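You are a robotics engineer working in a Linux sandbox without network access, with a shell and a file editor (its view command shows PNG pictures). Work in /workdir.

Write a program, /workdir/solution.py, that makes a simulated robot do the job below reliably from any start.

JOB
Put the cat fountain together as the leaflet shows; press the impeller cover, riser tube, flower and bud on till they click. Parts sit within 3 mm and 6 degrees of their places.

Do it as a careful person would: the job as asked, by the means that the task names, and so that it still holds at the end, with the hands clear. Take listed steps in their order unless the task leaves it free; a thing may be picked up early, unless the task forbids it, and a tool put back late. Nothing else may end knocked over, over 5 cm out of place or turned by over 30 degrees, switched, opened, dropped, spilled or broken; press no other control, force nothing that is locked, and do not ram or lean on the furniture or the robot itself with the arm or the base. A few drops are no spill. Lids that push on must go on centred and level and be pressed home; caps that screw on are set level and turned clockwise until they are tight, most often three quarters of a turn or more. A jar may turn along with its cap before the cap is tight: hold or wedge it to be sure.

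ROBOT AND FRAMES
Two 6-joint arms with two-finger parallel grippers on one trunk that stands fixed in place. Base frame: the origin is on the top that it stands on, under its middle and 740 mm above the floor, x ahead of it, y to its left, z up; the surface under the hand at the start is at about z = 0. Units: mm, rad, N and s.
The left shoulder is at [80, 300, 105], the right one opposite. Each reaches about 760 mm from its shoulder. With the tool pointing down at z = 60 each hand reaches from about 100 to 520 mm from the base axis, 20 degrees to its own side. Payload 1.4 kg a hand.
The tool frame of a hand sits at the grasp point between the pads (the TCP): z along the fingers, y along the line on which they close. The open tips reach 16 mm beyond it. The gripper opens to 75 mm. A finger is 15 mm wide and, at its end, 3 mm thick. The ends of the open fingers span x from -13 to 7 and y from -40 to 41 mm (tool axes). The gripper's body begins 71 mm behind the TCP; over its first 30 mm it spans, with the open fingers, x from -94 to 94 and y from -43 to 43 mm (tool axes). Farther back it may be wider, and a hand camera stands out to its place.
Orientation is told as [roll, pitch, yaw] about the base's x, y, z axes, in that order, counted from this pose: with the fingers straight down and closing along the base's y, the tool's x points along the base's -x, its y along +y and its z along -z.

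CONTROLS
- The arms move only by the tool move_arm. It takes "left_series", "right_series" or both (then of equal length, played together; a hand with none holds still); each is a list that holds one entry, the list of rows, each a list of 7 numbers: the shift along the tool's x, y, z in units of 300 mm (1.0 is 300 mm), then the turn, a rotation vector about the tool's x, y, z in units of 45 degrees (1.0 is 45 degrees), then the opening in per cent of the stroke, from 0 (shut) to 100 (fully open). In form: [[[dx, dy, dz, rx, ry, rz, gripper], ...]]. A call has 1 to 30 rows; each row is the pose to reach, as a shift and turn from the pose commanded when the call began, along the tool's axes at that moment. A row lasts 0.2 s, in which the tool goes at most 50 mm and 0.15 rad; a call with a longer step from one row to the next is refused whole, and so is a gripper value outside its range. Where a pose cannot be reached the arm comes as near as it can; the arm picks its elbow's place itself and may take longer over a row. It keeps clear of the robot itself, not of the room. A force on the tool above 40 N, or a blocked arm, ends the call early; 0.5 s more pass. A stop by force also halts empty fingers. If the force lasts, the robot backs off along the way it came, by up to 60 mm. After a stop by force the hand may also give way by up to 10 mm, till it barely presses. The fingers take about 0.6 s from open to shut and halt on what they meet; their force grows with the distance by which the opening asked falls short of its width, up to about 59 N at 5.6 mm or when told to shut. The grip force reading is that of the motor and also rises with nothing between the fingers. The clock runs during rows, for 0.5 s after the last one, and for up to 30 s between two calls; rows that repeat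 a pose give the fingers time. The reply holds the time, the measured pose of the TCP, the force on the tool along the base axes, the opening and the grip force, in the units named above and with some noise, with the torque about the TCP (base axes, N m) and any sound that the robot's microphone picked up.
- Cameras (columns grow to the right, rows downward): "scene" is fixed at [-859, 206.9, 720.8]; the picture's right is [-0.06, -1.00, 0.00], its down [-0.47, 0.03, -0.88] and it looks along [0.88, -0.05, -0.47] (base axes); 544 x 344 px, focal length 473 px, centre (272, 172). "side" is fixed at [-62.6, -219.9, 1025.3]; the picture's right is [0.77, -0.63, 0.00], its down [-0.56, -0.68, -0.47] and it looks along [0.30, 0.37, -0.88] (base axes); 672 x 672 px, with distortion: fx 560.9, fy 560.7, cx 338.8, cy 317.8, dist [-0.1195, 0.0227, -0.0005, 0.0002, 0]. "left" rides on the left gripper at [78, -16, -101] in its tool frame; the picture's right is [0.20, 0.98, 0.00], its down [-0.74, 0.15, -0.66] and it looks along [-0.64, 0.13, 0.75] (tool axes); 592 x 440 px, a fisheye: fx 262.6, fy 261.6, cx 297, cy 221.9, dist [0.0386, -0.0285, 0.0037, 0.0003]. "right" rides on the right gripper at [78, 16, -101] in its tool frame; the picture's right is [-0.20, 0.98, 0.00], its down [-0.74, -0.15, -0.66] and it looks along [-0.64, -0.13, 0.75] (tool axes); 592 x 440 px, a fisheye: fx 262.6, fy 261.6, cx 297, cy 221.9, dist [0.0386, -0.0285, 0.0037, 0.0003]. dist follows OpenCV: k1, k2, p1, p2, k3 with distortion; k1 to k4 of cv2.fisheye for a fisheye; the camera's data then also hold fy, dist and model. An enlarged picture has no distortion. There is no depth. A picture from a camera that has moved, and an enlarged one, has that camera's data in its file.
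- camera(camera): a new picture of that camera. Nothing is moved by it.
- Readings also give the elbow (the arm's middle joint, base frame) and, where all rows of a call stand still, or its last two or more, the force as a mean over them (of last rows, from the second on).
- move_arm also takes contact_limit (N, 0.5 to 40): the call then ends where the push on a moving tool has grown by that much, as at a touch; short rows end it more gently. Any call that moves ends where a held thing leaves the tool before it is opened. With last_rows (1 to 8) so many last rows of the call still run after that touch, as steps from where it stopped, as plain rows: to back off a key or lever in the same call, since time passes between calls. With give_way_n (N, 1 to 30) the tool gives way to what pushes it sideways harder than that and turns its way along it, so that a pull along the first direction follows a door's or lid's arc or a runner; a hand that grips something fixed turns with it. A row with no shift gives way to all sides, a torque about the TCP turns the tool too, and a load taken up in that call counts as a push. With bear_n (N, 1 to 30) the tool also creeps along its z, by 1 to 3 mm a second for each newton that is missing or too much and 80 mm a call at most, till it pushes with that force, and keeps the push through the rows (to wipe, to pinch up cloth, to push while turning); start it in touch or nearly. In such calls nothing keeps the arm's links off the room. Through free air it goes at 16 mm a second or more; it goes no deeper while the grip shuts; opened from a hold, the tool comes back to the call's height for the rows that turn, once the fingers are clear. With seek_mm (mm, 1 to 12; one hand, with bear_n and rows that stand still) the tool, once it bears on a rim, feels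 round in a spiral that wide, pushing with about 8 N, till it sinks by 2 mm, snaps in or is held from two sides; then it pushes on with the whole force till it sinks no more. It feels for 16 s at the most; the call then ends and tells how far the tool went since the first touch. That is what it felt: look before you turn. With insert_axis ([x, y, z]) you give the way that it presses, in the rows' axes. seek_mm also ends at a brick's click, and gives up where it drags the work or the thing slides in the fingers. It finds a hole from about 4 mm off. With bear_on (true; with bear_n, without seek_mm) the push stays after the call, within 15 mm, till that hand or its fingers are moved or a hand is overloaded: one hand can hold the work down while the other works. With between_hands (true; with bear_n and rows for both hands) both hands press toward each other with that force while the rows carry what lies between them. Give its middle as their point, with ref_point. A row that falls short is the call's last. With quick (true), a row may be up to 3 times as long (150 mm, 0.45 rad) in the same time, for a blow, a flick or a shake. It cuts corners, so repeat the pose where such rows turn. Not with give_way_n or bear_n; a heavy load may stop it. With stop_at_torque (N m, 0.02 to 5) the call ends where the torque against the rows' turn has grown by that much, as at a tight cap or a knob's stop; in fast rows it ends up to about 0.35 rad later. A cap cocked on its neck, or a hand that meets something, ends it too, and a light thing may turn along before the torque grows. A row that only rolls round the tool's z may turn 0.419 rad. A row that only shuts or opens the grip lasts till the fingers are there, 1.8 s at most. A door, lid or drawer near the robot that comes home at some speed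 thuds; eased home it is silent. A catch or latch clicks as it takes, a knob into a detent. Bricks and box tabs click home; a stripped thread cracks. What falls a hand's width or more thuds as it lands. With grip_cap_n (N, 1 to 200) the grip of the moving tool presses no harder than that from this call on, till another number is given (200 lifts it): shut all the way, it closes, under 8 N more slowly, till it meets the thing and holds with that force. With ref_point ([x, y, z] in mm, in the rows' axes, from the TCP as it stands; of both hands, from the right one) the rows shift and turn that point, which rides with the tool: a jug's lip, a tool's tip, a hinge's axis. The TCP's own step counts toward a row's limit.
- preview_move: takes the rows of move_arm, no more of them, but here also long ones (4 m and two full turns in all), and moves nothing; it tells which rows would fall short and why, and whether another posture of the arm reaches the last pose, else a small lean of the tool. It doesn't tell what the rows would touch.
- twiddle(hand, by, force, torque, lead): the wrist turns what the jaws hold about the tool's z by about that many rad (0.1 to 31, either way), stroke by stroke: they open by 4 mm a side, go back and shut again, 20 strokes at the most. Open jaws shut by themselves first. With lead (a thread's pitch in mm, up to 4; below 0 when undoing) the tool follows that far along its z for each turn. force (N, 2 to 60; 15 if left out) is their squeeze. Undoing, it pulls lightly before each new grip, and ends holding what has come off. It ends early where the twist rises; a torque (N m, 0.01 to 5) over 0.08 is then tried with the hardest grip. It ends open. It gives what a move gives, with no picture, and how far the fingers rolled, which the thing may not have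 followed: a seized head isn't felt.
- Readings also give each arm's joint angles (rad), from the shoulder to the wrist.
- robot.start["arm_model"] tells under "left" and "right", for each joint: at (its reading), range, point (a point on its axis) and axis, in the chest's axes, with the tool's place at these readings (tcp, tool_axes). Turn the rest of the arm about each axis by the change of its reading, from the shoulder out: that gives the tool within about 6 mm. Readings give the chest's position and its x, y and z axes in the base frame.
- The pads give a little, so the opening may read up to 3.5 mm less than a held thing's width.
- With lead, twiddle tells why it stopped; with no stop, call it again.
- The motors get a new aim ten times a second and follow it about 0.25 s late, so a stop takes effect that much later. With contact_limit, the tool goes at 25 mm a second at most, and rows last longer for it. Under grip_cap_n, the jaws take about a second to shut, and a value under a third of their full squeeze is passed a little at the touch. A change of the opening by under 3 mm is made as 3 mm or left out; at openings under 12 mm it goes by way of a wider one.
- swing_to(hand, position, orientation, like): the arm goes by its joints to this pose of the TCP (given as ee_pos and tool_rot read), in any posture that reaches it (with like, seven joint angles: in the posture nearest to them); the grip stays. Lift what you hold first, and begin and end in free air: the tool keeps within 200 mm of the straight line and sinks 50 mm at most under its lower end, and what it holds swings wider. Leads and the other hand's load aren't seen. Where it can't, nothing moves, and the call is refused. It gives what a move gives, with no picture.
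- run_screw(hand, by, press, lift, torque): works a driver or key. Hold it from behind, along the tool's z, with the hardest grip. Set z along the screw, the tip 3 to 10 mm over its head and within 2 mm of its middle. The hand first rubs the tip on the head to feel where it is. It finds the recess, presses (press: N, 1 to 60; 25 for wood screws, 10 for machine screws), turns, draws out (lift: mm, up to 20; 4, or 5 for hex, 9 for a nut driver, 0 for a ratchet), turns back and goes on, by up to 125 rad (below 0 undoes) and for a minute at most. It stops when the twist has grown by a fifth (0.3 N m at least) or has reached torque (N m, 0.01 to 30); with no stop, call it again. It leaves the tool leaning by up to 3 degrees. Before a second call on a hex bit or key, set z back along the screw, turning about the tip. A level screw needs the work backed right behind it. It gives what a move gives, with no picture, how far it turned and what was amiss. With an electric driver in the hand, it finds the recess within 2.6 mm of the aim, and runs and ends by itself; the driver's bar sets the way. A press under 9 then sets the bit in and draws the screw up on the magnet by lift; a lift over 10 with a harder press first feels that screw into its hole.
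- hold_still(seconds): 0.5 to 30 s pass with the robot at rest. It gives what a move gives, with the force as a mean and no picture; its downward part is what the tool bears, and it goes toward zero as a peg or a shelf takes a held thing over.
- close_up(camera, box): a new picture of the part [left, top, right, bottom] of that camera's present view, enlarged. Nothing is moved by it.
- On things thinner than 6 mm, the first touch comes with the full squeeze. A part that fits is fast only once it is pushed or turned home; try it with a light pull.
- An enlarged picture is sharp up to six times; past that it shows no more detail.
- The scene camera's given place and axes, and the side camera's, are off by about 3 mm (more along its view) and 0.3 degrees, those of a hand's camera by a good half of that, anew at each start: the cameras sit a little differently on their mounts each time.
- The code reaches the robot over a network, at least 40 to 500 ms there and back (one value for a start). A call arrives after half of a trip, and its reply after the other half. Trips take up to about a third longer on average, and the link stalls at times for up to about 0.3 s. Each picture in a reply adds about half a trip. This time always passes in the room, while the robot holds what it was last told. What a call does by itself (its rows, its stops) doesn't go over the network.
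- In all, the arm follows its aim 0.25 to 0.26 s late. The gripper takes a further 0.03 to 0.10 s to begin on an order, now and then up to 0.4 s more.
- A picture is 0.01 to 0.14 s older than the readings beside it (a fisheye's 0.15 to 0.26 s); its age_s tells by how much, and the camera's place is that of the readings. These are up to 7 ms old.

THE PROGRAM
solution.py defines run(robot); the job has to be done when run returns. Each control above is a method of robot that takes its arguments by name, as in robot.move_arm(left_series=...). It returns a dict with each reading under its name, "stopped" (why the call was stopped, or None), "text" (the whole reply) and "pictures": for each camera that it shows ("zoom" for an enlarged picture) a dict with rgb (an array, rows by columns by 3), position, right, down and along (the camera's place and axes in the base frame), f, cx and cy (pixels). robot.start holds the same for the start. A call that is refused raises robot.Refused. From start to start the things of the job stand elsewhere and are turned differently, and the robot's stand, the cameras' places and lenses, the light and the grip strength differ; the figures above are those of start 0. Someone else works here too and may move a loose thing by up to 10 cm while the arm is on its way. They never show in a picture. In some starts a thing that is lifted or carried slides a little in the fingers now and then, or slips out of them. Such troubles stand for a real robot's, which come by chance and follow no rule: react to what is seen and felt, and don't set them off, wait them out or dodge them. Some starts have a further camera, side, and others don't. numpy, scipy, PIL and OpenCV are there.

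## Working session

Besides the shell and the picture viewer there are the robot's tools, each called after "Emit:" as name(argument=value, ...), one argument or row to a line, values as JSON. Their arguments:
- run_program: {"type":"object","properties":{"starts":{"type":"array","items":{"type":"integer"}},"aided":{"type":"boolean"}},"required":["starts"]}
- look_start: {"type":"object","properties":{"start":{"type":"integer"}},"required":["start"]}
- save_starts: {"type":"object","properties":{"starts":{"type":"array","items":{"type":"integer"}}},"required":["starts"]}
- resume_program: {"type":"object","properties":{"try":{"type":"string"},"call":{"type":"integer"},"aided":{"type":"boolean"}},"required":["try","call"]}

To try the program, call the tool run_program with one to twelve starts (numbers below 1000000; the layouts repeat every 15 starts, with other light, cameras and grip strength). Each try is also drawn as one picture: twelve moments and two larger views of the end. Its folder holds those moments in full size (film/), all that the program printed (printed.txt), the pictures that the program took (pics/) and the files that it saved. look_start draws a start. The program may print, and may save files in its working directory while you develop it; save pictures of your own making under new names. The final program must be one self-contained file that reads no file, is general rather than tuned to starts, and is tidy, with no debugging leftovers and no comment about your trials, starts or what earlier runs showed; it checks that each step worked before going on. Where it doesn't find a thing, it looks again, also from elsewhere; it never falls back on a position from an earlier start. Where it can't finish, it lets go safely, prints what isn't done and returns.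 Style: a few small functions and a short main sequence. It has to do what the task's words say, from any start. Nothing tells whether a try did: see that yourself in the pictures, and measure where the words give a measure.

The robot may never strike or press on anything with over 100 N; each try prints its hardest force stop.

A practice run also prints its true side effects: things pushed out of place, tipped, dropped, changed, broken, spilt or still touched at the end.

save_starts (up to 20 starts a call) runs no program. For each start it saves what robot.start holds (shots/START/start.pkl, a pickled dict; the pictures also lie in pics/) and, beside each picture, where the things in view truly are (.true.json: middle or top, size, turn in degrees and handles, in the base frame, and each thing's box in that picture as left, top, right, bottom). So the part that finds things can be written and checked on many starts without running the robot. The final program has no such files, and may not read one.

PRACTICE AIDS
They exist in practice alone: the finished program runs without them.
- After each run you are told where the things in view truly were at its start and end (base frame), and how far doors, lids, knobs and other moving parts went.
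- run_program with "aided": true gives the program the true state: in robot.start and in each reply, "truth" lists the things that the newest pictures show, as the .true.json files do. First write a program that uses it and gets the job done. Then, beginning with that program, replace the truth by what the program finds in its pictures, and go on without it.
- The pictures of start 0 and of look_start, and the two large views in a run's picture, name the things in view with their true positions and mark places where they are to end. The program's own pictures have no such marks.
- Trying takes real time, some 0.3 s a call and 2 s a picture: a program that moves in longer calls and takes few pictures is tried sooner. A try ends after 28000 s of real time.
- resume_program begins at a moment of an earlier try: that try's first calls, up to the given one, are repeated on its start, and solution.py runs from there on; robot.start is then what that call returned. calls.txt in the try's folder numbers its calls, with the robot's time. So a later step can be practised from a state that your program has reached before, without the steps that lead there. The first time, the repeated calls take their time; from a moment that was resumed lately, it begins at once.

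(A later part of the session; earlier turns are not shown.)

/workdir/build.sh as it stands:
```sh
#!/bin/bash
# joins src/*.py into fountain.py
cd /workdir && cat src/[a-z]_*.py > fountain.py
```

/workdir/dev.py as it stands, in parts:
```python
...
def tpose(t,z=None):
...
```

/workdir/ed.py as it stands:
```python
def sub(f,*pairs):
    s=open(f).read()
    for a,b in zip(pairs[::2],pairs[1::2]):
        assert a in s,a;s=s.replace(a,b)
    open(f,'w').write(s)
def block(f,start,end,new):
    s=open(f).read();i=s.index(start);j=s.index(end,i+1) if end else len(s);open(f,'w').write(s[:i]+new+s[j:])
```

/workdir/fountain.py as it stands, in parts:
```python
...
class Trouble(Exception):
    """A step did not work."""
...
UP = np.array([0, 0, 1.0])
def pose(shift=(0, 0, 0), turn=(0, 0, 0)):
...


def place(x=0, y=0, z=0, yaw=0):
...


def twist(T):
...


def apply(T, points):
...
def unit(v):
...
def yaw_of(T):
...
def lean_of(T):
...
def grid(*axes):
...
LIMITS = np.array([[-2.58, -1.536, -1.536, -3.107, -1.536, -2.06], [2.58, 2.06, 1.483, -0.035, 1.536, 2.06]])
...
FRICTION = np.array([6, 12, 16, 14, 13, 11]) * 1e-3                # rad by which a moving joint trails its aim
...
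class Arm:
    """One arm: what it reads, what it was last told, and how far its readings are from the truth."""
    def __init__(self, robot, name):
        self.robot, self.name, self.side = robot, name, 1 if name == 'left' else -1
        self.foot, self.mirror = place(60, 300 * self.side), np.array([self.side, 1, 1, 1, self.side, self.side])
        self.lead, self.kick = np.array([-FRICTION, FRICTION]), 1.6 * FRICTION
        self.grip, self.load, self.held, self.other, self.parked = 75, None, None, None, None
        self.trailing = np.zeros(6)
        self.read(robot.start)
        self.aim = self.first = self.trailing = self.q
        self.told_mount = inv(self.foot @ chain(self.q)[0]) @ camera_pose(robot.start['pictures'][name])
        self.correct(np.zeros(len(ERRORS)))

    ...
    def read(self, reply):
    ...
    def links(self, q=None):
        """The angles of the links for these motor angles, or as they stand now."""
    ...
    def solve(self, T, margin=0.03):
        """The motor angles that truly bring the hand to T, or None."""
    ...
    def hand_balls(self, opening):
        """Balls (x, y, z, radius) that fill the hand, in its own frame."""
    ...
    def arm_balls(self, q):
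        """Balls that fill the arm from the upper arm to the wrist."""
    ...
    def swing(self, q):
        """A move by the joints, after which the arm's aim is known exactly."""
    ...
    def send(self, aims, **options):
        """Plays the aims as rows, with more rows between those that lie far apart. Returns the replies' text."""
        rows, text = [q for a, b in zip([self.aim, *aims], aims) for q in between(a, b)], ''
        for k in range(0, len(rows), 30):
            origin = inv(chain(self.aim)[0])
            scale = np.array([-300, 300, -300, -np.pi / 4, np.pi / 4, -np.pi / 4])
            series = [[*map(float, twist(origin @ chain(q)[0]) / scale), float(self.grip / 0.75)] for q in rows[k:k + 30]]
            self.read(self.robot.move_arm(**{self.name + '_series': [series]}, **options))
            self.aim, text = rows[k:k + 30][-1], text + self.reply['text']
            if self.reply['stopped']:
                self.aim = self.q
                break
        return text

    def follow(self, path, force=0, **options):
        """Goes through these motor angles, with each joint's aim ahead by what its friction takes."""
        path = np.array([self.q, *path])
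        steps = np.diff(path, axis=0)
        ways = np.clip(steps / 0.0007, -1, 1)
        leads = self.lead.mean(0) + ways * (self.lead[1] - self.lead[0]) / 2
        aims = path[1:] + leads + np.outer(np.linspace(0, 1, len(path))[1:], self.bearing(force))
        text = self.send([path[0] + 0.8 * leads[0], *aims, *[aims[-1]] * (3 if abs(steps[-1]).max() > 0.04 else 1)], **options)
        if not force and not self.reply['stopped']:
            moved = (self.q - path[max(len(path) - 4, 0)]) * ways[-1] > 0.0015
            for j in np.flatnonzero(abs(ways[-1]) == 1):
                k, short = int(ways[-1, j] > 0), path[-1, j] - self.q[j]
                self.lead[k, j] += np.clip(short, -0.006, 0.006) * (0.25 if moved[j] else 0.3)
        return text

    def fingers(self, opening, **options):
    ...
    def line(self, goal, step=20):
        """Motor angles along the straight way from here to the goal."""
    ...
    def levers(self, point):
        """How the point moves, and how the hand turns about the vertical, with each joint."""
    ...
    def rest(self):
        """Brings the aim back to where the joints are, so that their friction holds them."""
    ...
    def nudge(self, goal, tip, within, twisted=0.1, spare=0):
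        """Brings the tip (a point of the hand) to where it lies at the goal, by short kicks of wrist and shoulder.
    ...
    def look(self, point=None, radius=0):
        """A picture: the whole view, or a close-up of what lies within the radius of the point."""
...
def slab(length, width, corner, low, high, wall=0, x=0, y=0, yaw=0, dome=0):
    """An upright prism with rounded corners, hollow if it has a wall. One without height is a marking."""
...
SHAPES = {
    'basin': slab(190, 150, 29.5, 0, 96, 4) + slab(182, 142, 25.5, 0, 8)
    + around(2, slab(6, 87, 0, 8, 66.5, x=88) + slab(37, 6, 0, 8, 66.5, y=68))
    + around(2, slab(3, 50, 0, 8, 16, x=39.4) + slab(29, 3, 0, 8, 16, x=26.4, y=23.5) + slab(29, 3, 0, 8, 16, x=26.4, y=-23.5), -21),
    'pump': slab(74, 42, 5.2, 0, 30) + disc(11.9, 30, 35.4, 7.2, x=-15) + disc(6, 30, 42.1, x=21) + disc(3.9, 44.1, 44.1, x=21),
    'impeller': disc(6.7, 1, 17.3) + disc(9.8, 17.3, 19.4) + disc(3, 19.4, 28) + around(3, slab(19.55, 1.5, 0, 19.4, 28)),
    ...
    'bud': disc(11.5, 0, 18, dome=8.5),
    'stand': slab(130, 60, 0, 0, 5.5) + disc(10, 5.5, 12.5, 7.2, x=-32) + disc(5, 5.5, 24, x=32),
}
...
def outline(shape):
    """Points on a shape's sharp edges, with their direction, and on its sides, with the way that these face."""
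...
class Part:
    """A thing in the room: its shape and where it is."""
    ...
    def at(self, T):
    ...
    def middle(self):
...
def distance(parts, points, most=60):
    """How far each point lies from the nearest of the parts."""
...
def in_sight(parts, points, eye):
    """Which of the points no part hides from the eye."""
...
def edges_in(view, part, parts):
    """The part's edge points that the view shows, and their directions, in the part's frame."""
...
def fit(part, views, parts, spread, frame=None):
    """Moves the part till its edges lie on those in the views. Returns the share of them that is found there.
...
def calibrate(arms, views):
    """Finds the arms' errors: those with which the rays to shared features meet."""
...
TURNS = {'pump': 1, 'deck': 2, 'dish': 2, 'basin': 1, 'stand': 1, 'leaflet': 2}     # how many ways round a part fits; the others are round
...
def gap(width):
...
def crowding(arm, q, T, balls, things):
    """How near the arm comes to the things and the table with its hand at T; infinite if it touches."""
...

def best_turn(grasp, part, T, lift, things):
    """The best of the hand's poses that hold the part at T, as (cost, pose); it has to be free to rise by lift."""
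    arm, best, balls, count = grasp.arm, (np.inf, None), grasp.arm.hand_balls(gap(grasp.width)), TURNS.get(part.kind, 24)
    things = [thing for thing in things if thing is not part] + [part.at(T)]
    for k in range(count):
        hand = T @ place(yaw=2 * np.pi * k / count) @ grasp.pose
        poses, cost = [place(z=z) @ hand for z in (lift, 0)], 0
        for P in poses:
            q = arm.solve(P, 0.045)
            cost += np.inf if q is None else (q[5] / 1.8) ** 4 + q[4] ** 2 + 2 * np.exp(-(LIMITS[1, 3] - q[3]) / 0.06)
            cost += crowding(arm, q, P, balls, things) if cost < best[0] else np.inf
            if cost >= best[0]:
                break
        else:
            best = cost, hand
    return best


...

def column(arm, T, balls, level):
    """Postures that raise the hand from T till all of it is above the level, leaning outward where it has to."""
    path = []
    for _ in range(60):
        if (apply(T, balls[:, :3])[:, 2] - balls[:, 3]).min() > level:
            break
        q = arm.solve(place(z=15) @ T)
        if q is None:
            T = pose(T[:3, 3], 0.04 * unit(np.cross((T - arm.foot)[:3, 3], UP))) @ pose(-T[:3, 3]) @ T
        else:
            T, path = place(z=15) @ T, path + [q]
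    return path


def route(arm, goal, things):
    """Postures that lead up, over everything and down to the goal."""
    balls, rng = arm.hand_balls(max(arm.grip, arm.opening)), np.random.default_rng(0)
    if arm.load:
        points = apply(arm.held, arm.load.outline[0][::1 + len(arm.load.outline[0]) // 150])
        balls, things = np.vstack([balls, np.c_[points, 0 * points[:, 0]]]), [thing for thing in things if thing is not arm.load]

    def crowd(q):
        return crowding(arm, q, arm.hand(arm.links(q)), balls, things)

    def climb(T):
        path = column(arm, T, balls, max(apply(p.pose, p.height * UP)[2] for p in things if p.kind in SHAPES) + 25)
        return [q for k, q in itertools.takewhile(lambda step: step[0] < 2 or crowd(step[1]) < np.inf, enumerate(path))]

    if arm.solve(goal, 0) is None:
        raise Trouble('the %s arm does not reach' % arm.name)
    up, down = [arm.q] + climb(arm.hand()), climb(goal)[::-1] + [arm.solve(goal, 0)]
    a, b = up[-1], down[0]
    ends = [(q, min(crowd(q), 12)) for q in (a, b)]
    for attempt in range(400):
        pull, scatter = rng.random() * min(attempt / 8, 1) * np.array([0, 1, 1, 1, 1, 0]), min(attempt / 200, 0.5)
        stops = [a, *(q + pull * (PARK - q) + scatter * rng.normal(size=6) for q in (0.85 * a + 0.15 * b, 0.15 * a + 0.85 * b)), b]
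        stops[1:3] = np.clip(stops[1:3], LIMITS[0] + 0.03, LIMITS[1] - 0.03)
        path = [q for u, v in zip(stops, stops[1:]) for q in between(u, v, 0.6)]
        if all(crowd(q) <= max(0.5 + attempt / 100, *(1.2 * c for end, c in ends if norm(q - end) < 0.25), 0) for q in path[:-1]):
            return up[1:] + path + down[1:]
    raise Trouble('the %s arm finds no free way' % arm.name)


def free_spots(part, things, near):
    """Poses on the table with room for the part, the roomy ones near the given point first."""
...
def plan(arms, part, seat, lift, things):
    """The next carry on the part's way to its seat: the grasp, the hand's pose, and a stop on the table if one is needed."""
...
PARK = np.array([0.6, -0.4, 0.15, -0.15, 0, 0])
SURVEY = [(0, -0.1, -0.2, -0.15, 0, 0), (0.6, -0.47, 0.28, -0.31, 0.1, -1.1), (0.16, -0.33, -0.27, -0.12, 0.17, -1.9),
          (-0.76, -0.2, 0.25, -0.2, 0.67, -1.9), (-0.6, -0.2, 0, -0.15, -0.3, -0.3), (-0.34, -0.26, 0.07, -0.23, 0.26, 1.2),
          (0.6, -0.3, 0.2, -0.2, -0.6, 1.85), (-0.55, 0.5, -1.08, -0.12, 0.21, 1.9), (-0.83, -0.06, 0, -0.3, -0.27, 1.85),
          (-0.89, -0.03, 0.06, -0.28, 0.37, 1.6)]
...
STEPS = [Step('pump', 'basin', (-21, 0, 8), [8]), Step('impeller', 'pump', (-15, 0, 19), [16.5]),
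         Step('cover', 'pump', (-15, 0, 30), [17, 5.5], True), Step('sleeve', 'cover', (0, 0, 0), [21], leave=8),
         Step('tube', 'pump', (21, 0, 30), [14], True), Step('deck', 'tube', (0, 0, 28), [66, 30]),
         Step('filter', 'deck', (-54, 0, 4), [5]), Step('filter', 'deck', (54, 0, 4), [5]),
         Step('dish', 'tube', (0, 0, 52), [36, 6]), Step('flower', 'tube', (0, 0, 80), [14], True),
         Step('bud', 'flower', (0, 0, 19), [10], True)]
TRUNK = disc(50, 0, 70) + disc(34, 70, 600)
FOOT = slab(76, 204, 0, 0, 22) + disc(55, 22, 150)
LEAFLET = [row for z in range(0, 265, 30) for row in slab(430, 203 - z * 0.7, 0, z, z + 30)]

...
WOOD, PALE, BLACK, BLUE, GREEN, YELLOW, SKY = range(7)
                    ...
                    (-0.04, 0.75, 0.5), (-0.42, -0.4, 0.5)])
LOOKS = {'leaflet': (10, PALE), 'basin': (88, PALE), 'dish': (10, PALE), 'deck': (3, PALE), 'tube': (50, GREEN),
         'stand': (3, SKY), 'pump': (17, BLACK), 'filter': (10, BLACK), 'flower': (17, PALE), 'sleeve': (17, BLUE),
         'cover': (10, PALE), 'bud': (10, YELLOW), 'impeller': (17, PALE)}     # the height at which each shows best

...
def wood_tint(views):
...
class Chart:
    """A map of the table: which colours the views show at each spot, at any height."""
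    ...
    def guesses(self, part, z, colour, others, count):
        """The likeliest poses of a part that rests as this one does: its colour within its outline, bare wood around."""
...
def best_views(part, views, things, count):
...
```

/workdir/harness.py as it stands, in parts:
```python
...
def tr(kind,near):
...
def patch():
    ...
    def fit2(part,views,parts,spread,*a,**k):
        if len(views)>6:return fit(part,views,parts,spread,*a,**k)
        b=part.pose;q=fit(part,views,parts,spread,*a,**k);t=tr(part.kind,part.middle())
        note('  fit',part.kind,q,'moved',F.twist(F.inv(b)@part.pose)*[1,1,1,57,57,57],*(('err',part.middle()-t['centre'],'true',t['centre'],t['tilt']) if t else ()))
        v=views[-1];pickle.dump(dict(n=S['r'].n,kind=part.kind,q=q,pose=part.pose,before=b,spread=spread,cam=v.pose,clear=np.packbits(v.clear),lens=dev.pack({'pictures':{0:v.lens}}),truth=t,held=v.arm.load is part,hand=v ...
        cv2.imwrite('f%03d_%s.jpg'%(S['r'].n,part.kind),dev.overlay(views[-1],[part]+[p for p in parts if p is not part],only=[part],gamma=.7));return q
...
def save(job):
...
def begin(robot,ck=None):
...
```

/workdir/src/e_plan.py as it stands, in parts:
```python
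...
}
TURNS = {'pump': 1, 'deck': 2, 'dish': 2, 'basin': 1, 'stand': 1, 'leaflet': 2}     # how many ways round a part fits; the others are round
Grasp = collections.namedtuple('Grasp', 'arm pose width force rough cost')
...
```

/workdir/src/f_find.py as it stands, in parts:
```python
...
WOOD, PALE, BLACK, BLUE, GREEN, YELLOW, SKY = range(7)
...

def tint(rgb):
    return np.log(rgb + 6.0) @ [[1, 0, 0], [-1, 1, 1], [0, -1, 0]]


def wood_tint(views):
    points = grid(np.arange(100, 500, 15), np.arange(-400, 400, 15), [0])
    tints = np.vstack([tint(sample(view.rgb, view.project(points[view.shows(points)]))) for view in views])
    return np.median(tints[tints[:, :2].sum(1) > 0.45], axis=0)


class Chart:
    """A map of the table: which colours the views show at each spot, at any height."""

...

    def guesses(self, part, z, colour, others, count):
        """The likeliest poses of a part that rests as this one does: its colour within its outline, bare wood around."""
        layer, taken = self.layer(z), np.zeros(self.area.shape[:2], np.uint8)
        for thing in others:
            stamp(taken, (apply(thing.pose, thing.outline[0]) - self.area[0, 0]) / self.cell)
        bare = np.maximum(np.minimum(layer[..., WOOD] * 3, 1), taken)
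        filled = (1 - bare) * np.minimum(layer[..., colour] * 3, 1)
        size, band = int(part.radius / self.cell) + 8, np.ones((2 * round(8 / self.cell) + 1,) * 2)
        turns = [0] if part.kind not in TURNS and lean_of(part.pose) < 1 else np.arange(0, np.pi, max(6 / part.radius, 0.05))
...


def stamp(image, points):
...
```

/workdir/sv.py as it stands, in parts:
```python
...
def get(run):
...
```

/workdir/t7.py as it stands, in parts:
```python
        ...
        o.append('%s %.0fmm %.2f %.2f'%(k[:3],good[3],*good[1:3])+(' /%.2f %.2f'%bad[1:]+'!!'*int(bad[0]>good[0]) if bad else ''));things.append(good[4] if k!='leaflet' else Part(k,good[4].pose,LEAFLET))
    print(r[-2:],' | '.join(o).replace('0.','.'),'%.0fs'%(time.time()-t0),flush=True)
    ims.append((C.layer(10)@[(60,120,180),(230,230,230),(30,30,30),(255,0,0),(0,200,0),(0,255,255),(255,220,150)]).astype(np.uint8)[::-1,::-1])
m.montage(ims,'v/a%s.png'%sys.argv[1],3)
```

```bash
cd /workdir && export OMP_NUM_THREADS=1
python - <<'E'
from ed import *
sub('src/b_arm.py','''            if self.reply['stopped']:
                self.aim = self.q
                break
        return text
''','''            dropped = self.load and ('left the tool' in text or self.opening < 0.3 * self.grasp.width)
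            if dropped or self.reply['stopped']:
                self.aim = self.q if self.reply['stopped'] else self.aim
                self.load = None if dropped else self.load
                raise Trouble(self.reply['stopped'] or 'a part slipped out of the %s hand' % self.name)
        return text
''',"if not force and not self.reply['stopped']:","if not force:",
"self.grip, self.load, self.held, self.other, self.parked = 75, None, None, None, None","self.grip, self.load, self.grasp, self.held = 75, None, None, None\n        self.other, self.parked, self.wood = None, None, None")
sub('src/e_plan.py',"""            cost += np.inf if q is None else (q[5] / 1.8) ** 4 + q[4] ** 2 + 2 * np.exp(-(LIMITS[1, 3] - q[3]) / 0.06)
""","""            cost += np.inf if q is None else strain(q)
""","def best_turn(",'''def strain(q):
    """How near a posture lies to the ends of the wrist's travel and of the arm's reach."""
    return (q[5] / 1.8) ** 4 + q[4] ** 2 + 4 * np.exp((q[3] - LIMITS[1, 3]) / 0.08) + 30 * np.exp(-(q[2] + 1.33) / 0.15)


def best_turn(''',"def column(",'''def hover(arm, T, height):
    """The pose that far above T, or as far above as the arm gets."""
    return next((place(z=z) @ T for z in np.arange(height, 0, -2) if arm.solve(place(z=z) @ T, 0.01) is not None), T)


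def column(''',"return up[1:] + path + down[1:]","return up[1:] + path, down[1:]",
'"""Postures that lead up, over everything and down to the goal."""','"""Postures that lead up and over everything, and those that then lead down to the goal."""')
open('src/f_find.py','a').write('''def find(kind, chart, things):
    """The part of that kind that the chart and its views show best, or None."""
    best, (z, colour) = (0.04, None), LOOKS[kind]
    model = Part(kind, place(z=6 * (kind == 'tube')))
    for score, T in chart.guesses(model, z, colour, things, 4):
        if kind == 'leaflet' or score * 0.7 < best[0]:
            return best[1] if kind != 'leaflet' else model.at(T)
        views = best_views(model.at(T), chart.views, things, 4)
        for turn in (0, np.pi)[:1 + (TURNS.get(kind) == 1)]:
            part = model.at(T @ place(yaw=turn))
            share = fit(part, views, things, (5, 5, 1.5, 0.3, 0.3, SPIN.get(kind, 3)))
            if share > SURE and score * share ** 2 > best[0]:
                best = score * share ** 2, part
    return best[1]


''')
sub('src/f_find.py',"LOOKS = {'leaflet': (10, PALE), 'basin'","LOOKS = {'basin'","'impeller': (17, PALE)}  ","'impeller': (17, PALE), 'leaflet': (3, PALE)}")
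sub('src/c_parts.py',"    'stand':","    'leaflet': [row for z in range(0, 265, 30) for row in slab(420, 193 - z * 0.66, 1, z, z + 30)],\n    'stand':")
block('src/e_plan.py',"LEAFLET =",None,"\n\n")
sub('src/e_plan.py',"for p in things if p.kind in SHAPES)","for p in things if p.height < 100)")
block('t7.py',"        ts=[dev","    print(r[-2:]","""        ts=[dev.tpose(t) for n,t in T if n==k];p=find(k,C,things)
        if not p:o.append(k+'!!');continue
        e=min(norm((p.pose-t)[:2,3]) for t in ts);y=np.degrees(np.angle(np.exp(1j*TURNS[k]*yaw_of(p.pose@inv(ts[0])))))/TURNS[k] if k in TURNS else 0
        if e>6 or abs(y)>2:o.append('%s %.0fmm %.0fdeg'%(k,e,y))
        if k=='leaflet':o.append(str([round(float(s),2) for s,g in C.guesses(p.at(np.eye(4)),*LOOKS[k],things,2)]))
        things.append(p)
""")
E
cat > src/g_act.py <<'E'
# ---------------------------------------------------------------- the work

SPIN = {'impeller': 25, 'cover': 25, 'flower': 20}     # degrees by which the pattern on a round part may be off
SURE = 0.42                                            # share of its edges that shows where a part truly is
SEARCH = [(0, 0), (0, 0), (0.9, 0), (-0.9, 0), (0, 0.9), (0, -0.9), (1.8, 0), (-1.8, 0), (0, 1.8), (0, -1.8)]


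class Job:
    """The two arms and what they know of the things on the table."""

    def __init__(self, robot):
        self.arms = [Arm(robot, name) for name in ('left', 'right')]
        self.things = [Part('trunk', place(), TRUNK)] + [Part('foot', arm.foot, FOOT) for arm in self.arms]
        self.seated, self.fresh = [], False
        for arm, arm.other in (self.arms, self.arms[::-1]):
            arm.swing(arm.q + [0, -0.15, -0.05, 0, 0, 0])
            self.park(arm, [PARK * arm.mirror])

    def loose(self, kind=None):
        return [thing for thing in self.things if thing.kind in LOOKS and kind in (None, thing.kind) and thing not in self.seated]

    def park(self, arm, path=None):
        if abs(arm.q - PARK * arm.mirror).max() > 0.05:
            arm.follow(path or sum(route(arm, arm.hand(arm.links(PARK * arm.mirror)), self.things), []))
        balls = arm.hand_balls(75)
        arm.parked = np.vstack([np.c_[apply(arm.hand(), balls[:, :3]), balls[:, 3]], arm.arm_balls(arm.q)])

    def tour(self, arm):
        """Pictures from all round the table."""
        views, arm.grip = [], 75
        for q in SURVEY:
            arm.follow([q * arm.mirror])
            views.append(arm.look())
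        self.park(arm, [PARK * arm.mirror])
        arm.wood = wood_tint(views)
        return views

    def missing(self, thing, views):
        """Whether the views show the thing's place without it."""
        others = [other for other in self.things if other is not thing]
        if thing.kind == 'leaflet' or sum(len(edges_in(view, thing, self.things)[0]) for view in views) < 0.1 * len(thing.outline[0]):
            return False
        return fit(thing.at(thing.pose), views, others, (3, 3, 1.5, 0.3, 0.3, SPIN.get(thing.kind, 1.5))) < SURE

    def survey(self):
        """Looks the table over, and finds what is not known yet or no longer where it was."""
        views = [view for arm in self.arms if not arm.load for view in self.tour(arm)]
        if not self.loose():
            calibrate(self.arms, views)
        basin, chart = self.loose('basin'), Chart(views)
        for thing in self.loose():
            if self.missing(thing, best_views(thing, views, self.things, 3)):
                self.things.remove(thing)
        for kind in LOOKS:
            for _ in range(1 + (kind == 'filter') - sum(thing.kind == kind for thing in self.things)):
                self.things += filter(None, [find(kind, chart, self.things)])
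                note('found', kind, self.things[-1].kind == kind and twist(self.things[-1].pose))
        if basin and self.loose('basin'):
            for part in self.seated:
                part.pose = self.loose('basin')[0].pose @ inv(basin[0].pose) @ part.pose
        self.fresh = True

    def travel(self, arm, goal):
        """Goes over everything to above the goal, sees that nothing there has been moved, and goes down to it."""
        self.park(arm.other)
        over, down = route(arm, goal, self.things)
        arm.follow(over)
        view = arm.look()
        for thing in self.loose():
            if thing is not arm.load and norm((thing.pose - goal)[:2, 3]) < thing.radius + 120 and self.missing(thing, [view]):
                raise Trouble('the %s is not where it was' % thing.kind)
        arm.follow(down or [arm.q])

    def locate(self, arm, part, spread):
        """Measures the part's pose anew. What is put together moves as one."""
        view, before = arm.look(part.middle(), part.radius + 3 * spread), part.pose
        if fit(part, [view], self.things, (spread, spread, min(spread, 2), 0.4, 0.4, SPIN.get(part.kind, 1.5))) < SURE:
            part.pose = before
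            return False
        return True

    def pick(self, part, grasp, hand):
        arm = grasp.arm
        hand = inv(stance(part)) @ hand
        arm.grip = gap(grasp.width)
        self.travel(arm, hover(arm, stance(part) @ hand, max(part.height + 30 - grasp.pose[2, 3], 35)))
        if not self.locate(arm, part, 4):
            raise Trouble('the %s is not where it was' % part.kind)
        arm.follow(arm.line(place(z=2) @ stance(part) @ hand, 6))
        self.locate(arm, part, 1.5)
        arm.nudge(stance(part) @ hand, -8 * UP, 0.8)
        arm.fingers(0, grip_cap_n=grasp.force)
        note('gripped', arm.opening, twist(inv(stance(part) @ hand) @ arm.hand())[:3])
        if not 0.4 * grasp.width < arm.opening < grasp.width + 4:
            arm.fingers(gap(grasp.width))
            raise Trouble('the fingers did not get hold of the %s' % part.kind)
        arm.load, arm.grasp, arm.held = part, grasp, gripped(inv(arm.hand()) @ part.pose, grasp)
        arm.follow(arm.line(hover(arm, arm.hand(), 30), 6))
        self.check_load(arm)

    def check_load(self, arm):
        """Measures how the part lies in the fingers."""
        part, before = arm.load, arm.held
        view = arm.look(part.middle(), part.radius + 8)
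        for size in (1, 3):
            part.pose = arm.hand() @ arm.held
            spread = (1.5 * size, 1, 1.5 * size, 0.5, 2.5 * size, 1 if part.kind in TURNS else 5)
            if fit(part, [view], self.things, spread, arm.hand() @ place(z=-8)) > SURE + 0.1 * (size == 1):
                arm.held = inv(arm.hand()) @ part.pose
                return note('held', twist(arm.held @ inv(before)) * [1, 1, 1, 57, 57, 57])
        raise Trouble('the %s has shifted in the fingers' % part.kind)

    def release(self, arm):
        arm.rest()
        part, arm.load = arm.load, None
        arm.fingers(gap(arm.grasp.width))
        arm.follow(column(arm, arm.hand(), arm.hand_balls(arm.grip), part.pose[2, 3] + part.height + 15) or [arm.q])

    def sink(self, arm, goal, force, enough=-4):
        """Lowers the hand till the load meets something or is low enough. Returns how far above the goal it then is."""
        for _ in range(30):
            before = (arm.hand() - goal)[2, 3]
            if before < enough:
                break
            text = arm.follow(arm.line(place(z=max(before - 6, enough - 2)) @ goal, 1.6), force)
            note('  sink', (arm.hand() - goal)[:3, 3], np.array(arm.reply[arm.name + '_ft_force']), sounds(text))
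            if before - (arm.hand() - goal)[2, 3] < 0.8:
                break
        return (arm.hand() - goal)[2, 3]

    def set_down(self, arm, spot):
        part = arm.load
        hand = best_turn(arm.grasp, part, spot, 30, self.things)[1]
        hand = place(*spot[:3, 3], yaw_of(hand @ arm.held)) @ inv(arm.held)
        self.travel(arm, hover(arm, hand, 30))
        arm.follow(arm.line(place(z=4) @ hand, 6))
        self.sink(arm, hand, 0.5)
        self.release(arm)
        part.pose = place(*part.pose[:2, 3], 0, yaw_of(part.pose))

    def lookout(self, arm, goal, host):
        """A pose near the goal from which the load does not hide its host."""
        balls, others = arm.hand_balls(arm.opening), [thing for thing in self.things if thing is not arm.load]
        mouth = apply(host.pose, host.height * UP) + 12 * unit(grid((-1, 0, 1), (-1, 0, 1), [0])) + UP
        for shift in sorted(grid(*[np.arange(-150, 151, 15)] * 2, (14, 30)), key=norm) if host.kind == 'tube' else ():
            T = pose(shift) @ goal
            q, load = arm.solve(T), arm.load.at(T @ arm.held)
            if (q is not None and apply(inv(T), mouth)[:, 0].max() < 0 and in_sight([load], mouth, (T @ arm.mount)[:3, 3]).all()
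                    and distance(others, apply(load.pose, load.outline[0])).min() > 10 and crowding(arm, q, T, balls, others) < 4):
                return T
        return hover(arm, goal, 40)

    def insert(self, arm, step, host):
        part = arm.load
        hand = best_turn(arm.grasp, part, host.pose @ pose(step.seat + step.leave * UP), step.gates[0] + 10 - step.leave, self.things)[1]
        if hand is None:
            raise Trouble('the %s arm does not reach the place of the %s' % (arm.name, part.kind))
        seat = place(*step.seat, yaw_of(inv(host.pose) @ hand @ (inv(arm.grasp.pose) if part.kind in TURNS else arm.held)))

        def above(height, turn=0):
            return host.pose @ place(z=height) @ seat @ place(yaw=turn) @ inv(arm.held)

        self.travel(arm, self.lookout(arm, above(step.gates[0]), host))
        self.check_load(arm)
        if not self.locate(arm, host, 4):
            raise Trouble('the %s is not where it was' % host.kind)
        arm.follow(arm.line(above(step.gates[0] + 10), 12))
        for gate in step.gates:
            arm.follow(arm.line(above(gate + 4), 2))
            if host.kind != 'tube':
                self.locate(arm, host, 0.7)
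            bias = np.zeros(3)
            for dx, dy in SEARCH:
                aside = pose(bias + apply(place(yaw=yaw_of(above(0))), np.array([dx, dy, 0])))
                arm.nudge(aside @ above(gate), arm.held[:3, 3], 0.3, 0.006 if part.kind in TURNS else 0.1, 3.5)
                dip = ((arm.hand() - aside @ above(gate))[2, 3] + 2.5) / -arm.levers(part.pose[:3, 3])[2, 1]
                arm.send([arm.aim + np.eye(6)[1] * (FRICTION[1] + dip * share) for share in np.linspace(0, 1, 6)])
                note('  dip', gate, dx, dy, (arm.hand() - above(gate))[:3, 3])
                passed = gate - min(5, 0.6 * gate)
                height = self.sink(arm, aside @ above(0), 2, passed) + bias[2]
                if height < passed + bias[2]:
                    break
                ray = part.pose[:3, 3] - (arm.hand() @ arm.mount)[:3, 3]
                bias = ray / ray[2] * (height - gate)
                self.check_load(arm)
                arm.follow(arm.line(above(height + 6), 2))
            else:
                raise Trouble('the %s does not go into its place' % part.kind)
        self.sink(arm, aside @ above(0), 2, step.leave or -4)
        for force in (12, 20, 26, 32) if step.clicks else ():
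            text = arm.follow(arm.line(place(z=-2) @ aside @ above(0), 1.5), force)
            note('  press', force, twist(inv(above(0)) @ arm.hand()) * [1, 1, 1, 57, 57, 57], np.array(arm.reply[arm.name + '_ft_force']), sounds(text))
            if 'heard' in text:
                break
        self.release(arm)
        part.pose = host.pose @ (pose(step.seat) if part.kind in ('tube', 'deck') else seat)
        self.locate(arm, part, 2)

    def fit_part(self, step):
        part = next(iter(self.loose(step.kind)), None)
        host = next((thing for thing in self.things if thing.kind == step.host), None)
        if not part or not host:
            raise Trouble('the %s is not to be seen' % (step.host if part else step.kind))
        for _ in range(4):
            grasp, hand, stop = plan(self.arms, part, host.pose @ pose(step.seat + step.leave * UP), step.gates[0] + 20 - step.leave, self.things)
            note('==', part.kind, grasp.arm.name, lean_of(grasp.pose), stop is not None and stop[:2, 3])
            self.pick(part, grasp, hand)
            if stop is None:
                self.insert(grasp.arm, step, host)
                return self.seated.append(part)
            self.set_down(grasp.arm, stop)
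        raise Trouble('the %s does not come within reach of its place' % part.kind)

    def recover(self):
        """Draws the hands back, looks the table over and puts down what is still held."""
        for arm in self.arms:
            self.park(arm)
            arm.swing(arm.q)
        self.survey()
        for arm in self.arms:
            if arm.load:
                spots = free_spots(arm.load, self.things, np.array([300, 100 * arm.side, 0]))
                self.set_down(arm, next(spot for spot in spots if best_turn(arm.grasp, arm.load, spot, 30, self.things)[1] is not None))


def stance(part):
    """The part's pose without its lean, and without its turn if it is round."""
    return place(*part.pose[:3, 3], yaw_of(part.pose) if part.kind in TURNS else 0)


def gripped(held, grasp):
    """Where a part comes to lie in the hand as the fingers centre it."""
    held = pose(turn=(np.arcsin(held[1, 2]), 0, 0)) @ held
    held[1, 3] = inv(grasp.pose)[1, 3]
    return held


def sounds(text):
    return [line for line in text.split('\n') if not line.startswith(('left', 'right', 'chest', 'time'))]


def note(*words):
    pass
E
./build.sh; python t7.py 0 > /tmp/a & python t7.py 1; wait; cat /tmp/a
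cat > sol_dev.py <<'E'
import sys
sys.path.insert(0,'/workdir')
from fountain import *
import harness as H
def run(robot):
    robot,job=H.begin(robot,open('/workdir/ck.txt').read().strip())
    if not job:
        job=Job(robot);job.survey()
    bad=0
    while len(job.seated)<len(STEPS):
        step=STEPS[len(job.seated)];H.save(job)
        try:job.fit_part(step)
        except Trouble as e:
            print('TROUBLE',e);bad+=1
            if bad>2:break
            job.recover();continue
        t=H.tr(step.kind,job.seated[-1].middle())
        if t and t['tilt']>4:break
E
cp sol_dev.py solution.py
python - <<'E'
from ed import *
sub('harness.py',"        if len(views)>6:return fit(part,views,parts,spread,*a,**k)\n","""        if views[0].lens.get('model')=='fisheye':
            q=fit(part,views,parts,spread,*a,**k)
            if spread[0]==3 and q<.5:note('  check',part.kind,q,len(views))
            return q
""")
E
```

```text
31 [.29, .15] 21s
33 [.21, .14] 20s
35 leaflet 849mm 5deg | [.31, .28] 20s
37 dish 8mm 0deg | tube 8mm 0deg | stand 8mm -1deg | filter 7mm 0deg | filter 11mm 0deg | bud 10mm 0deg | leaflet 8mm 1deg | [.25, .23] 21s
39 [.26, .11] 21s
43 [.19, .19] 21s
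41 leaflet 765mm 9deg | [.25, .22] 21s
30 [.36, .13] 21s
32 [.2, .08] 22s
34 leaflet 540mm -81deg | [.21, .2] 19s
36 leaflet 6mm 0deg | [.26, .17] 21s
38 [.26, .19] 22s
40 flower 8mm 0deg | [.27, .16] 22s
44 leaflet 19mm 1deg | [.25, .17] 22s
42 [.28, .14] 21s
```

```bash
cd /workdir && export OMP_NUM_THREADS=1; python - <<'E'
from ed import *
sub('src/f_find.py',"""for view in views]

    def layer""","""for view in views]
        wood = cv2.morphologyEx(np.uint8(self.layer(3)[..., WOOD] > 0.5), cv2.MORPH_OPEN, np.ones((7, 7)))
        border = max(cv2.findContours(wood, cv2.RETR_EXTERNAL, cv2.CHAIN_APPROX_SIMPLE)[0], key=cv2.contourArea)
        self.table = stamp(0 * wood, border[:, 0, ::-1])

    def layer""","filled = (1 - bare) *","filled = self.table * (1 - bare) *")
sub('t7.py',"(C.layer(10)@","((.5+.5*C.table[...,None])*C.layer(10)@")
E
./build.sh; python t7.py 0 > /tmp/a & python t7.py 1; wait; cat /tmp/a
```

```text
31 [.29, .07] 21s
33 [.21, .06] 19s
35 [.21, .06] 20s
37 dish 8mm 0deg | tube 8mm 0deg | stand 8mm -1deg | filter 7mm 0deg | filter 11mm 0deg | bud 10mm 0deg | leaflet 8mm 1deg | [.25, .06] 20s
39 [.26, .07] 20s
43 [.19, .06] 19s
41 [.22, .06] 21s
30 [.33, .07] 21s
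32 [.2, .06] 21s
34 leaflet 34mm 2deg | [.2, .07] 18s
36 leaflet 6mm 0deg | [.26, .06] 20s
38 [.16, .07] 21s
40 flower 8mm 0deg | [.19, .07] 21s
44 leaflet 19mm 1deg | [.2, .06] 22s
42 [.28, .06] 20s
```

View /workdir/v/a1.png

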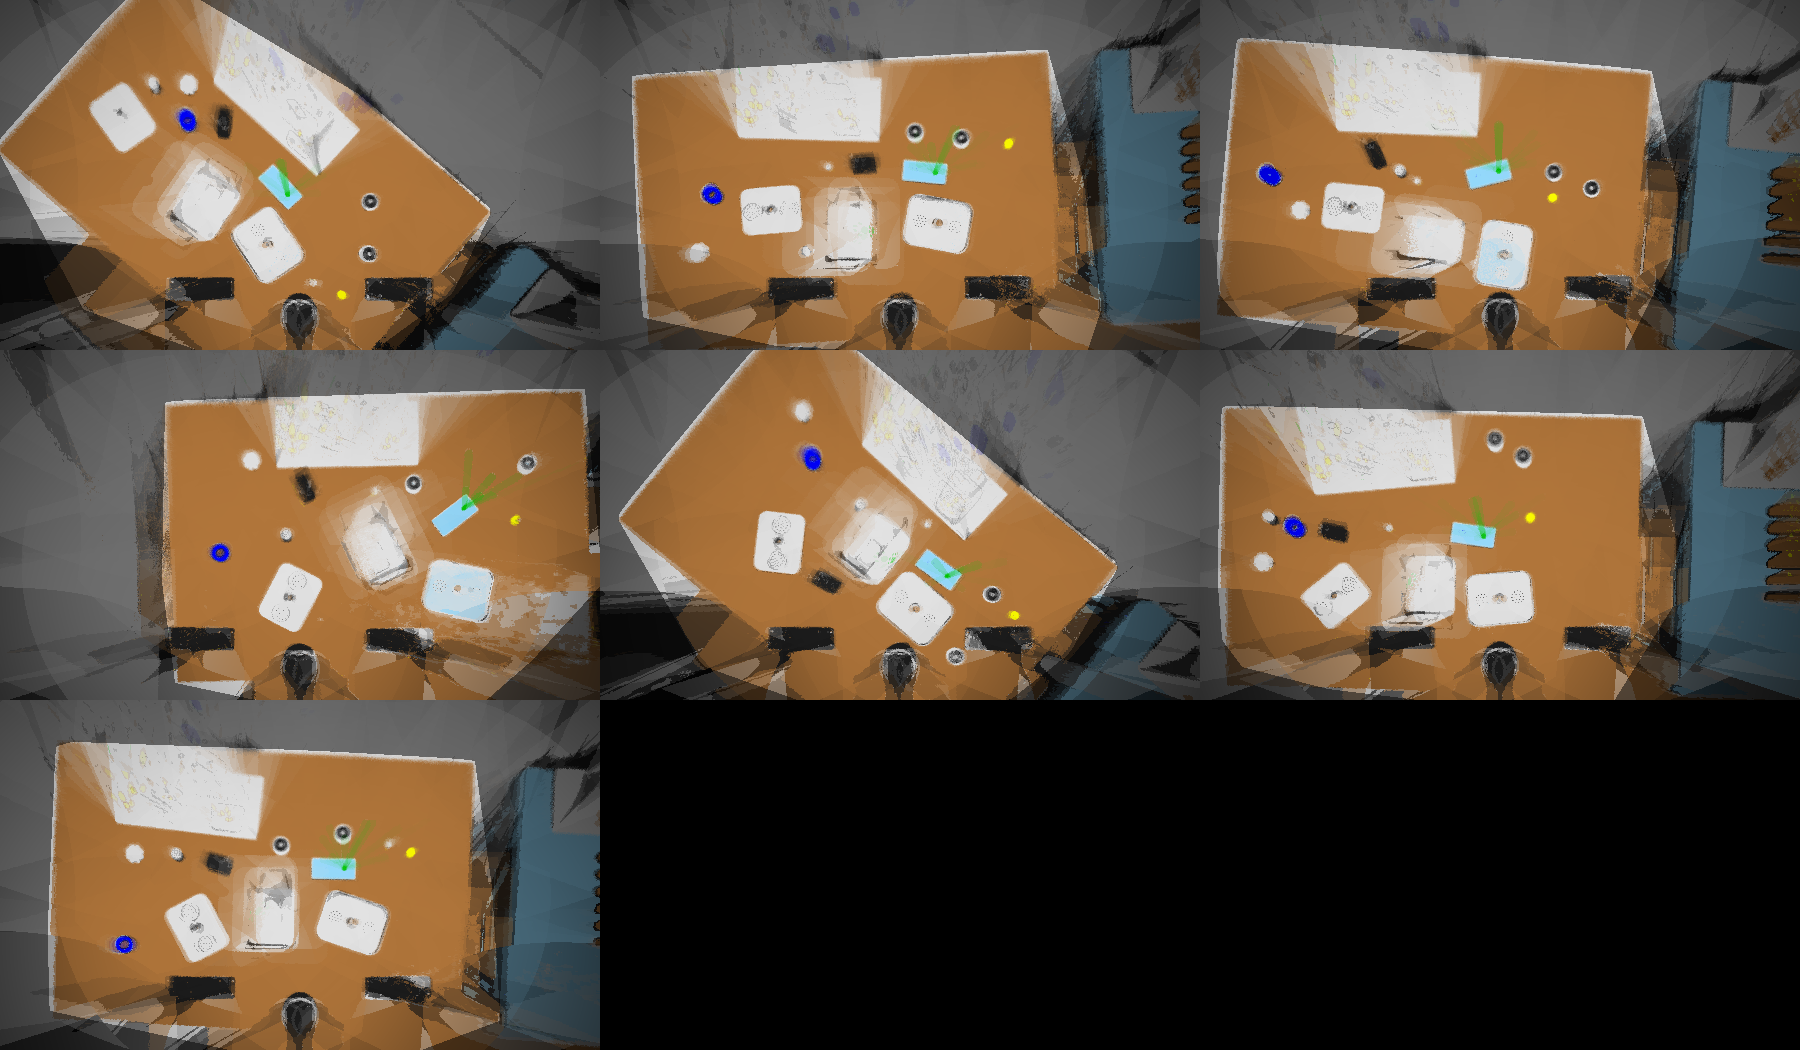

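```bash
cd /workdir && export OMP_NUM_THREADS=1; python - <<'E'
from ed import *
block('src/c_parts.py',"    'leaflet':","    'stand':","    'leaflet': slab(282, 1, 0, 0, 420, x=-48, y=132.5, yaw=1.221) + slab(282, 1, 0, 0, 420, x=48, y=132.5, yaw=-1.221),\n")
block('src/f_find.py',"LOOKS =","def tint","""LOOKS = {'basin': (88, PALE), 'dish': (10, PALE, SKY, BLACK), 'deck': (3, PALE, SKY), 'tube': (50, GREEN), 'stand': (3, SKY),
         'pump': (17, BLACK), 'filter': (10, BLACK), 'flower': (17, PALE), 'sleeve': (17, BLUE), 'cover': (10, PALE),
         'bud': (10, YELLOW), 'impeller': (17, PALE), 'leaflet': (3, PALE)}     # the height at which each shows best; its colours


""")
sub('src/f_find.py',"layer[..., colour] * 3","layer[..., colours].sum(2) * 3","z, colour, others","z, colours, others")
block('src/f_find.py',"def find(",None,'''def find(kind, chart, things):
    """The part of that kind that the chart and its views show best, or None."""
    best, (z, *colours) = (0.02, None), LOOKS[kind]
    model = Part(kind, {'tube': place(z=6), 'leaflet': pose((0, 210, 0), (np.pi / 2, 0, 0))}.get(kind, place()))
    for score, T in chart.guesses(model, z, colours, things, 4):
        if score * 0.7 < best[0]:
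            break
        views = best_views(model.at(T), chart.views, things, 4)
        for turn in (0, np.pi)[:1 + (TURNS.get(kind) == 1)]:
            part = model.at(T @ place(yaw=turn))
            share = fit(part, views, things, (5, 2, 15, 0.3, 2, 0.3) if kind == 'leaflet' else (5, 5, 1.5, 0.3, 0.3, SPIN.get(kind, 3)))
            if (share > SURE or kind == 'leaflet') and score * share ** 2 > best[0]:
                best = score * share ** 2, part
    return best[1]


''')
sub('t7.py',"        if k=='leaflet':o.append(str([round(float(s),2) for s,g in C.guesses(p.at(np.eye(4)),*LOOKS[k],things,2)]))\n","        if k=='leaflet':o.append('%.2f'%fit(p,best_views(p,V,things,4),things,(1,1,1,.2,.2,.2)))\n","norm((p.pose-t)[:2,3])","norm(p.middle()[:2]-t[:2,3])")
sub('src/e_plan.py',", 'leaflet': 2}","}")
E
./build.sh; python t7.py 0 > /tmp/a & python t7.py 1; wait; cat /tmp/a
```

```text
31 .45 22s
33 .46 20s
35 .50 21s
37 dish 8mm 0deg | tube 8mm 0deg | stand 8mm -1deg | filter 7mm 0deg | filter 11mm 0deg | bud 10mm 0deg | leaflet 7mm 0deg | .58 20s
39 .42 20s
43 .56 19s
41 leaflet 7mm 0deg | .48 20s
30 .53 22s
32 .57 21s
34 leaflet 10mm 0deg | .51 20s
36 .47 20s
38 .49 20s
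40 flower 8mm 0deg | leaflet 11mm 0deg | .47 21s
44 .49 20s
42 .50 20s
```

Emit:
run_program(
  starts=[35,41,34],
  aided=true,
)

```text
start 35: the program ran to its end; ended at 538 s after 264 calls; force stops 0; side effects: cf sponge is still touched; picture: runs/021_start35/film.png
truly, at the start (base frame, mm): fountain basin middle [214.0, 209.0, 48.0], turned -98.0 degrees; fountain pump middle [460.0, 369.0, 22.0], turned 25.0 degrees; pump impeller middle [382.0, 245.0, 14.0], turned 31.0 degrees; sponge sleeve middle [403.0, 685.0, 12.0], turned 78.0 degrees; filter deck middle [308.0, 443.0, 11.0], turned -97.0 degrees; carbon filter middle [408.0, -161.0, 8.0], turned -43.0 degrees; carbon filter middle [360.0, -275.0, 8.0], turned -1.0 degrees; drinking dish middle [164.0, -12.0, 13.0], turned -10.0 degrees; impeller cover middle [413.0, 297.0, 11.0], turned -152.0 degrees; riser tube middle [416.0, 3.0, 53.0], turned -75.0 degrees; flower spout middle [298.0, 592.0, 15.0], turned -20.0 degrees; flower bud middle [334.0, -159.0, 9.0], turned 126.0 degrees; leaflet middle [628.0, 274.0, 133.0], turned -93.0 degrees; drying stand middle [408.0, 34.0, 12.0], turned -75.0 degrees
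truly, at the end (base frame, mm): fountain basin middle [214.0, 209.0, 48.0], turned -98.0 degrees; fountain pump middle [216.0, 230.0, 30.0], turned -98.0 degrees; pump impeller middle [218.0, 246.0, 41.0], turned -97.0 degrees; sponge sleeve middle [364.0, 176.0, 40.0], turned 63.0 degrees; filter deck middle [308.0, 443.0, 11.0], turned -97.0 degrees; carbon filter middle [408.0, -161.0, 8.0], turned -43.0 degrees; carbon filter middle [360.0, -275.0, 8.0], turned -1.0 degrees; drinking dish middle [164.0, -12.0, 13.0], turned -10.0 degrees; impeller cover middle [218.0, 245.0, 49.0], turned 97.0 degrees; riser tube middle [416.0, 3.0, 53.0], turned -75.0 degrees; flower spout middle [298.0, 592.0, 15.0], turned -20.0 degrees; flower bud middle [334.0, -159.0, 9.0], turned 126.0 degrees; drying stand middle [408.0, 34.0, 12.0], turned -75.0 degrees; leaflet middle [628.0, 274.0, 133.0], turned -93.0 degrees

start 41: the program ran to its end; ended at 755 s after 385 calls; force stops 0; side effects: cf sponge is still touched; picture: runs/021_start41/film.png
truly, at the start (base frame, mm): fountain basin middle [272.0, 82.0, 48.0], turned 179.0 degrees; fountain pump middle [428.0, 240.0, 22.0], turned -107.0 degrees; pump impeller middle [487.0, -265.0, 14.0], turned -75.0 degrees; sponge sleeve middle [192.0, 523.0, 12.0], turned 99.0 degrees; filter deck middle [244.0, 308.0, 11.0], turned 28.0 degrees; carbon filter middle [487.0, 57.0, 8.0], turned 153.0 degrees; carbon filter middle [523.0, -128.0, 8.0], turned -50.0 degrees; drinking dish middle [259.0, -157.0, 13.0], turned -108.0 degrees; impeller cover middle [460.0, 367.0, 11.0], turned 124.0 degrees; riser tube middle [423.0, -133.0, 53.0], turned -91.0 degrees; flower spout middle [459.0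, 490.0, 15.0], turned -113.0 degrees; flower bud middle [472.0, -334.0, 9.0], turned -21.0 degrees; drying stand middle [424.0, -101.0, 12.0], turned -91.0 degrees; leaflet middle [631.0, 330.0, 133.0], turned -97.0 degrees
truly, at the end (base frame, mm): fountain basin middle [272.0, 82.0, 48.0], turned 179.0 degrees; fountain pump middle [294.0, 81.0, 30.0], turned 179.0 degrees; pump impeller middle [308.0, 81.0, 41.0], turned 5.0 degrees; sponge sleeve middle [444.0, 145.0, 37.0], turned -19.0 degrees; filter deck middle [244.0, 308.0, 11.0], turned 28.0 degrees; carbon filter middle [487.0, 57.0, 8.0], turned 153.0 degrees; carbon filter middle [523.0, -128.0, 8.0], turned -50.0 degrees; drinking dish middle [259.0, -157.0, 13.0], turned -108.0 degrees; impeller cover middle [309.0, 81.0, 49.0], turned 118.0 degrees; riser tube middle [423.0, -133.0, 53.0], turned -91.0 degrees; flower spout middle [459.0, 490.0, 15.0], turned -113.0 degrees; flower bud middle [472.0, -334.0, 9.0], turned -21.0 degrees; drying stand middle [424.0, -101.0, 12.0], turned -91.0 degrees; leaflet middle [631.0, 330.0, 133.0], turned -97.0 degrees

start 34: the program ran to its end; ended at 498 s after 271 calls; force stops 0; side effects: cf sponge is still touched; picture: runs/021_start34/film.png
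truly, at the start (base frame, mm): fountain basin middle [315.0, 275.0, 48.0], turned -29.0 degrees; fountain pump middle [485.0, 234.0, 22.0], turned -90.0 degrees; pump impeller middle [217.0, -167.0, 14.0], turned 62.0 degrees; sponge sleeve middle [505.0, 670.0, 12.0], turned 23.0 degrees; filter deck middle [203.0, 564.0, 11.0], turned 6.0 degrees; carbon filter middle [509.0, -58.0, 8.0], turned -160.0 degrees; carbon filter middle [484.0, -167.0, 8.0], turned -48.0 degrees; drinking dish middle [292.0, -6.0, 13.0], turned -88.0 degrees; impeller cover middle [406.0, 541.0, 11.0], turned -145.0 degrees; riser tube middle [462.0, 70.0, 53.0], turned -95.0 degrees; flower spout middle [407.0, 646.0, 15.0], turned -112.0 degrees; flower bud middle [268.0, -247.0, 9.0], turned -172.0 degrees; drying stand middle [465.0, 102.0, 12.0], turned -95.0 degrees; leaflet middle [687.0, 346.0, 133.0], turned -96.0 degrees
truly, at the end (base frame, mm): fountain basin middle [315.0, 275.0, 48.0], turned -29.0 degrees; fountain pump middle [295.0, 285.0, 30.0], turned -29.0 degrees; pump impeller middle [281.0, 293.0, 41.0], turned 122.0 degrees; sponge sleeve middle [193.0, 147.0, 42.0], turned -59.0 degrees; filter deck middle [203.0, 564.0, 11.0], turned 6.0 degrees; carbon filter middle [509.0, -58.0, 8.0], turned -160.0 degrees; carbon filter middle [484.0, -167.0, 8.0], turned -48.0 degrees; drinking dish middle [292.0, -6.0, 13.0], turned -88.0 degrees; impeller cover middle [282.0, 293.0, 49.0], turned 90.0 degrees; riser tube middle [462.0, 70.0, 53.0], turned -95.0 degrees; flower spout middle [407.0, 646.0, 15.0], turned -112.0 degrees; flower bud middle [268.0, -247.0, 9.0], turned -172.0 degrees; drying stand middle [465.0, 102.0, 12.0], turned -95.0 degrees
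```

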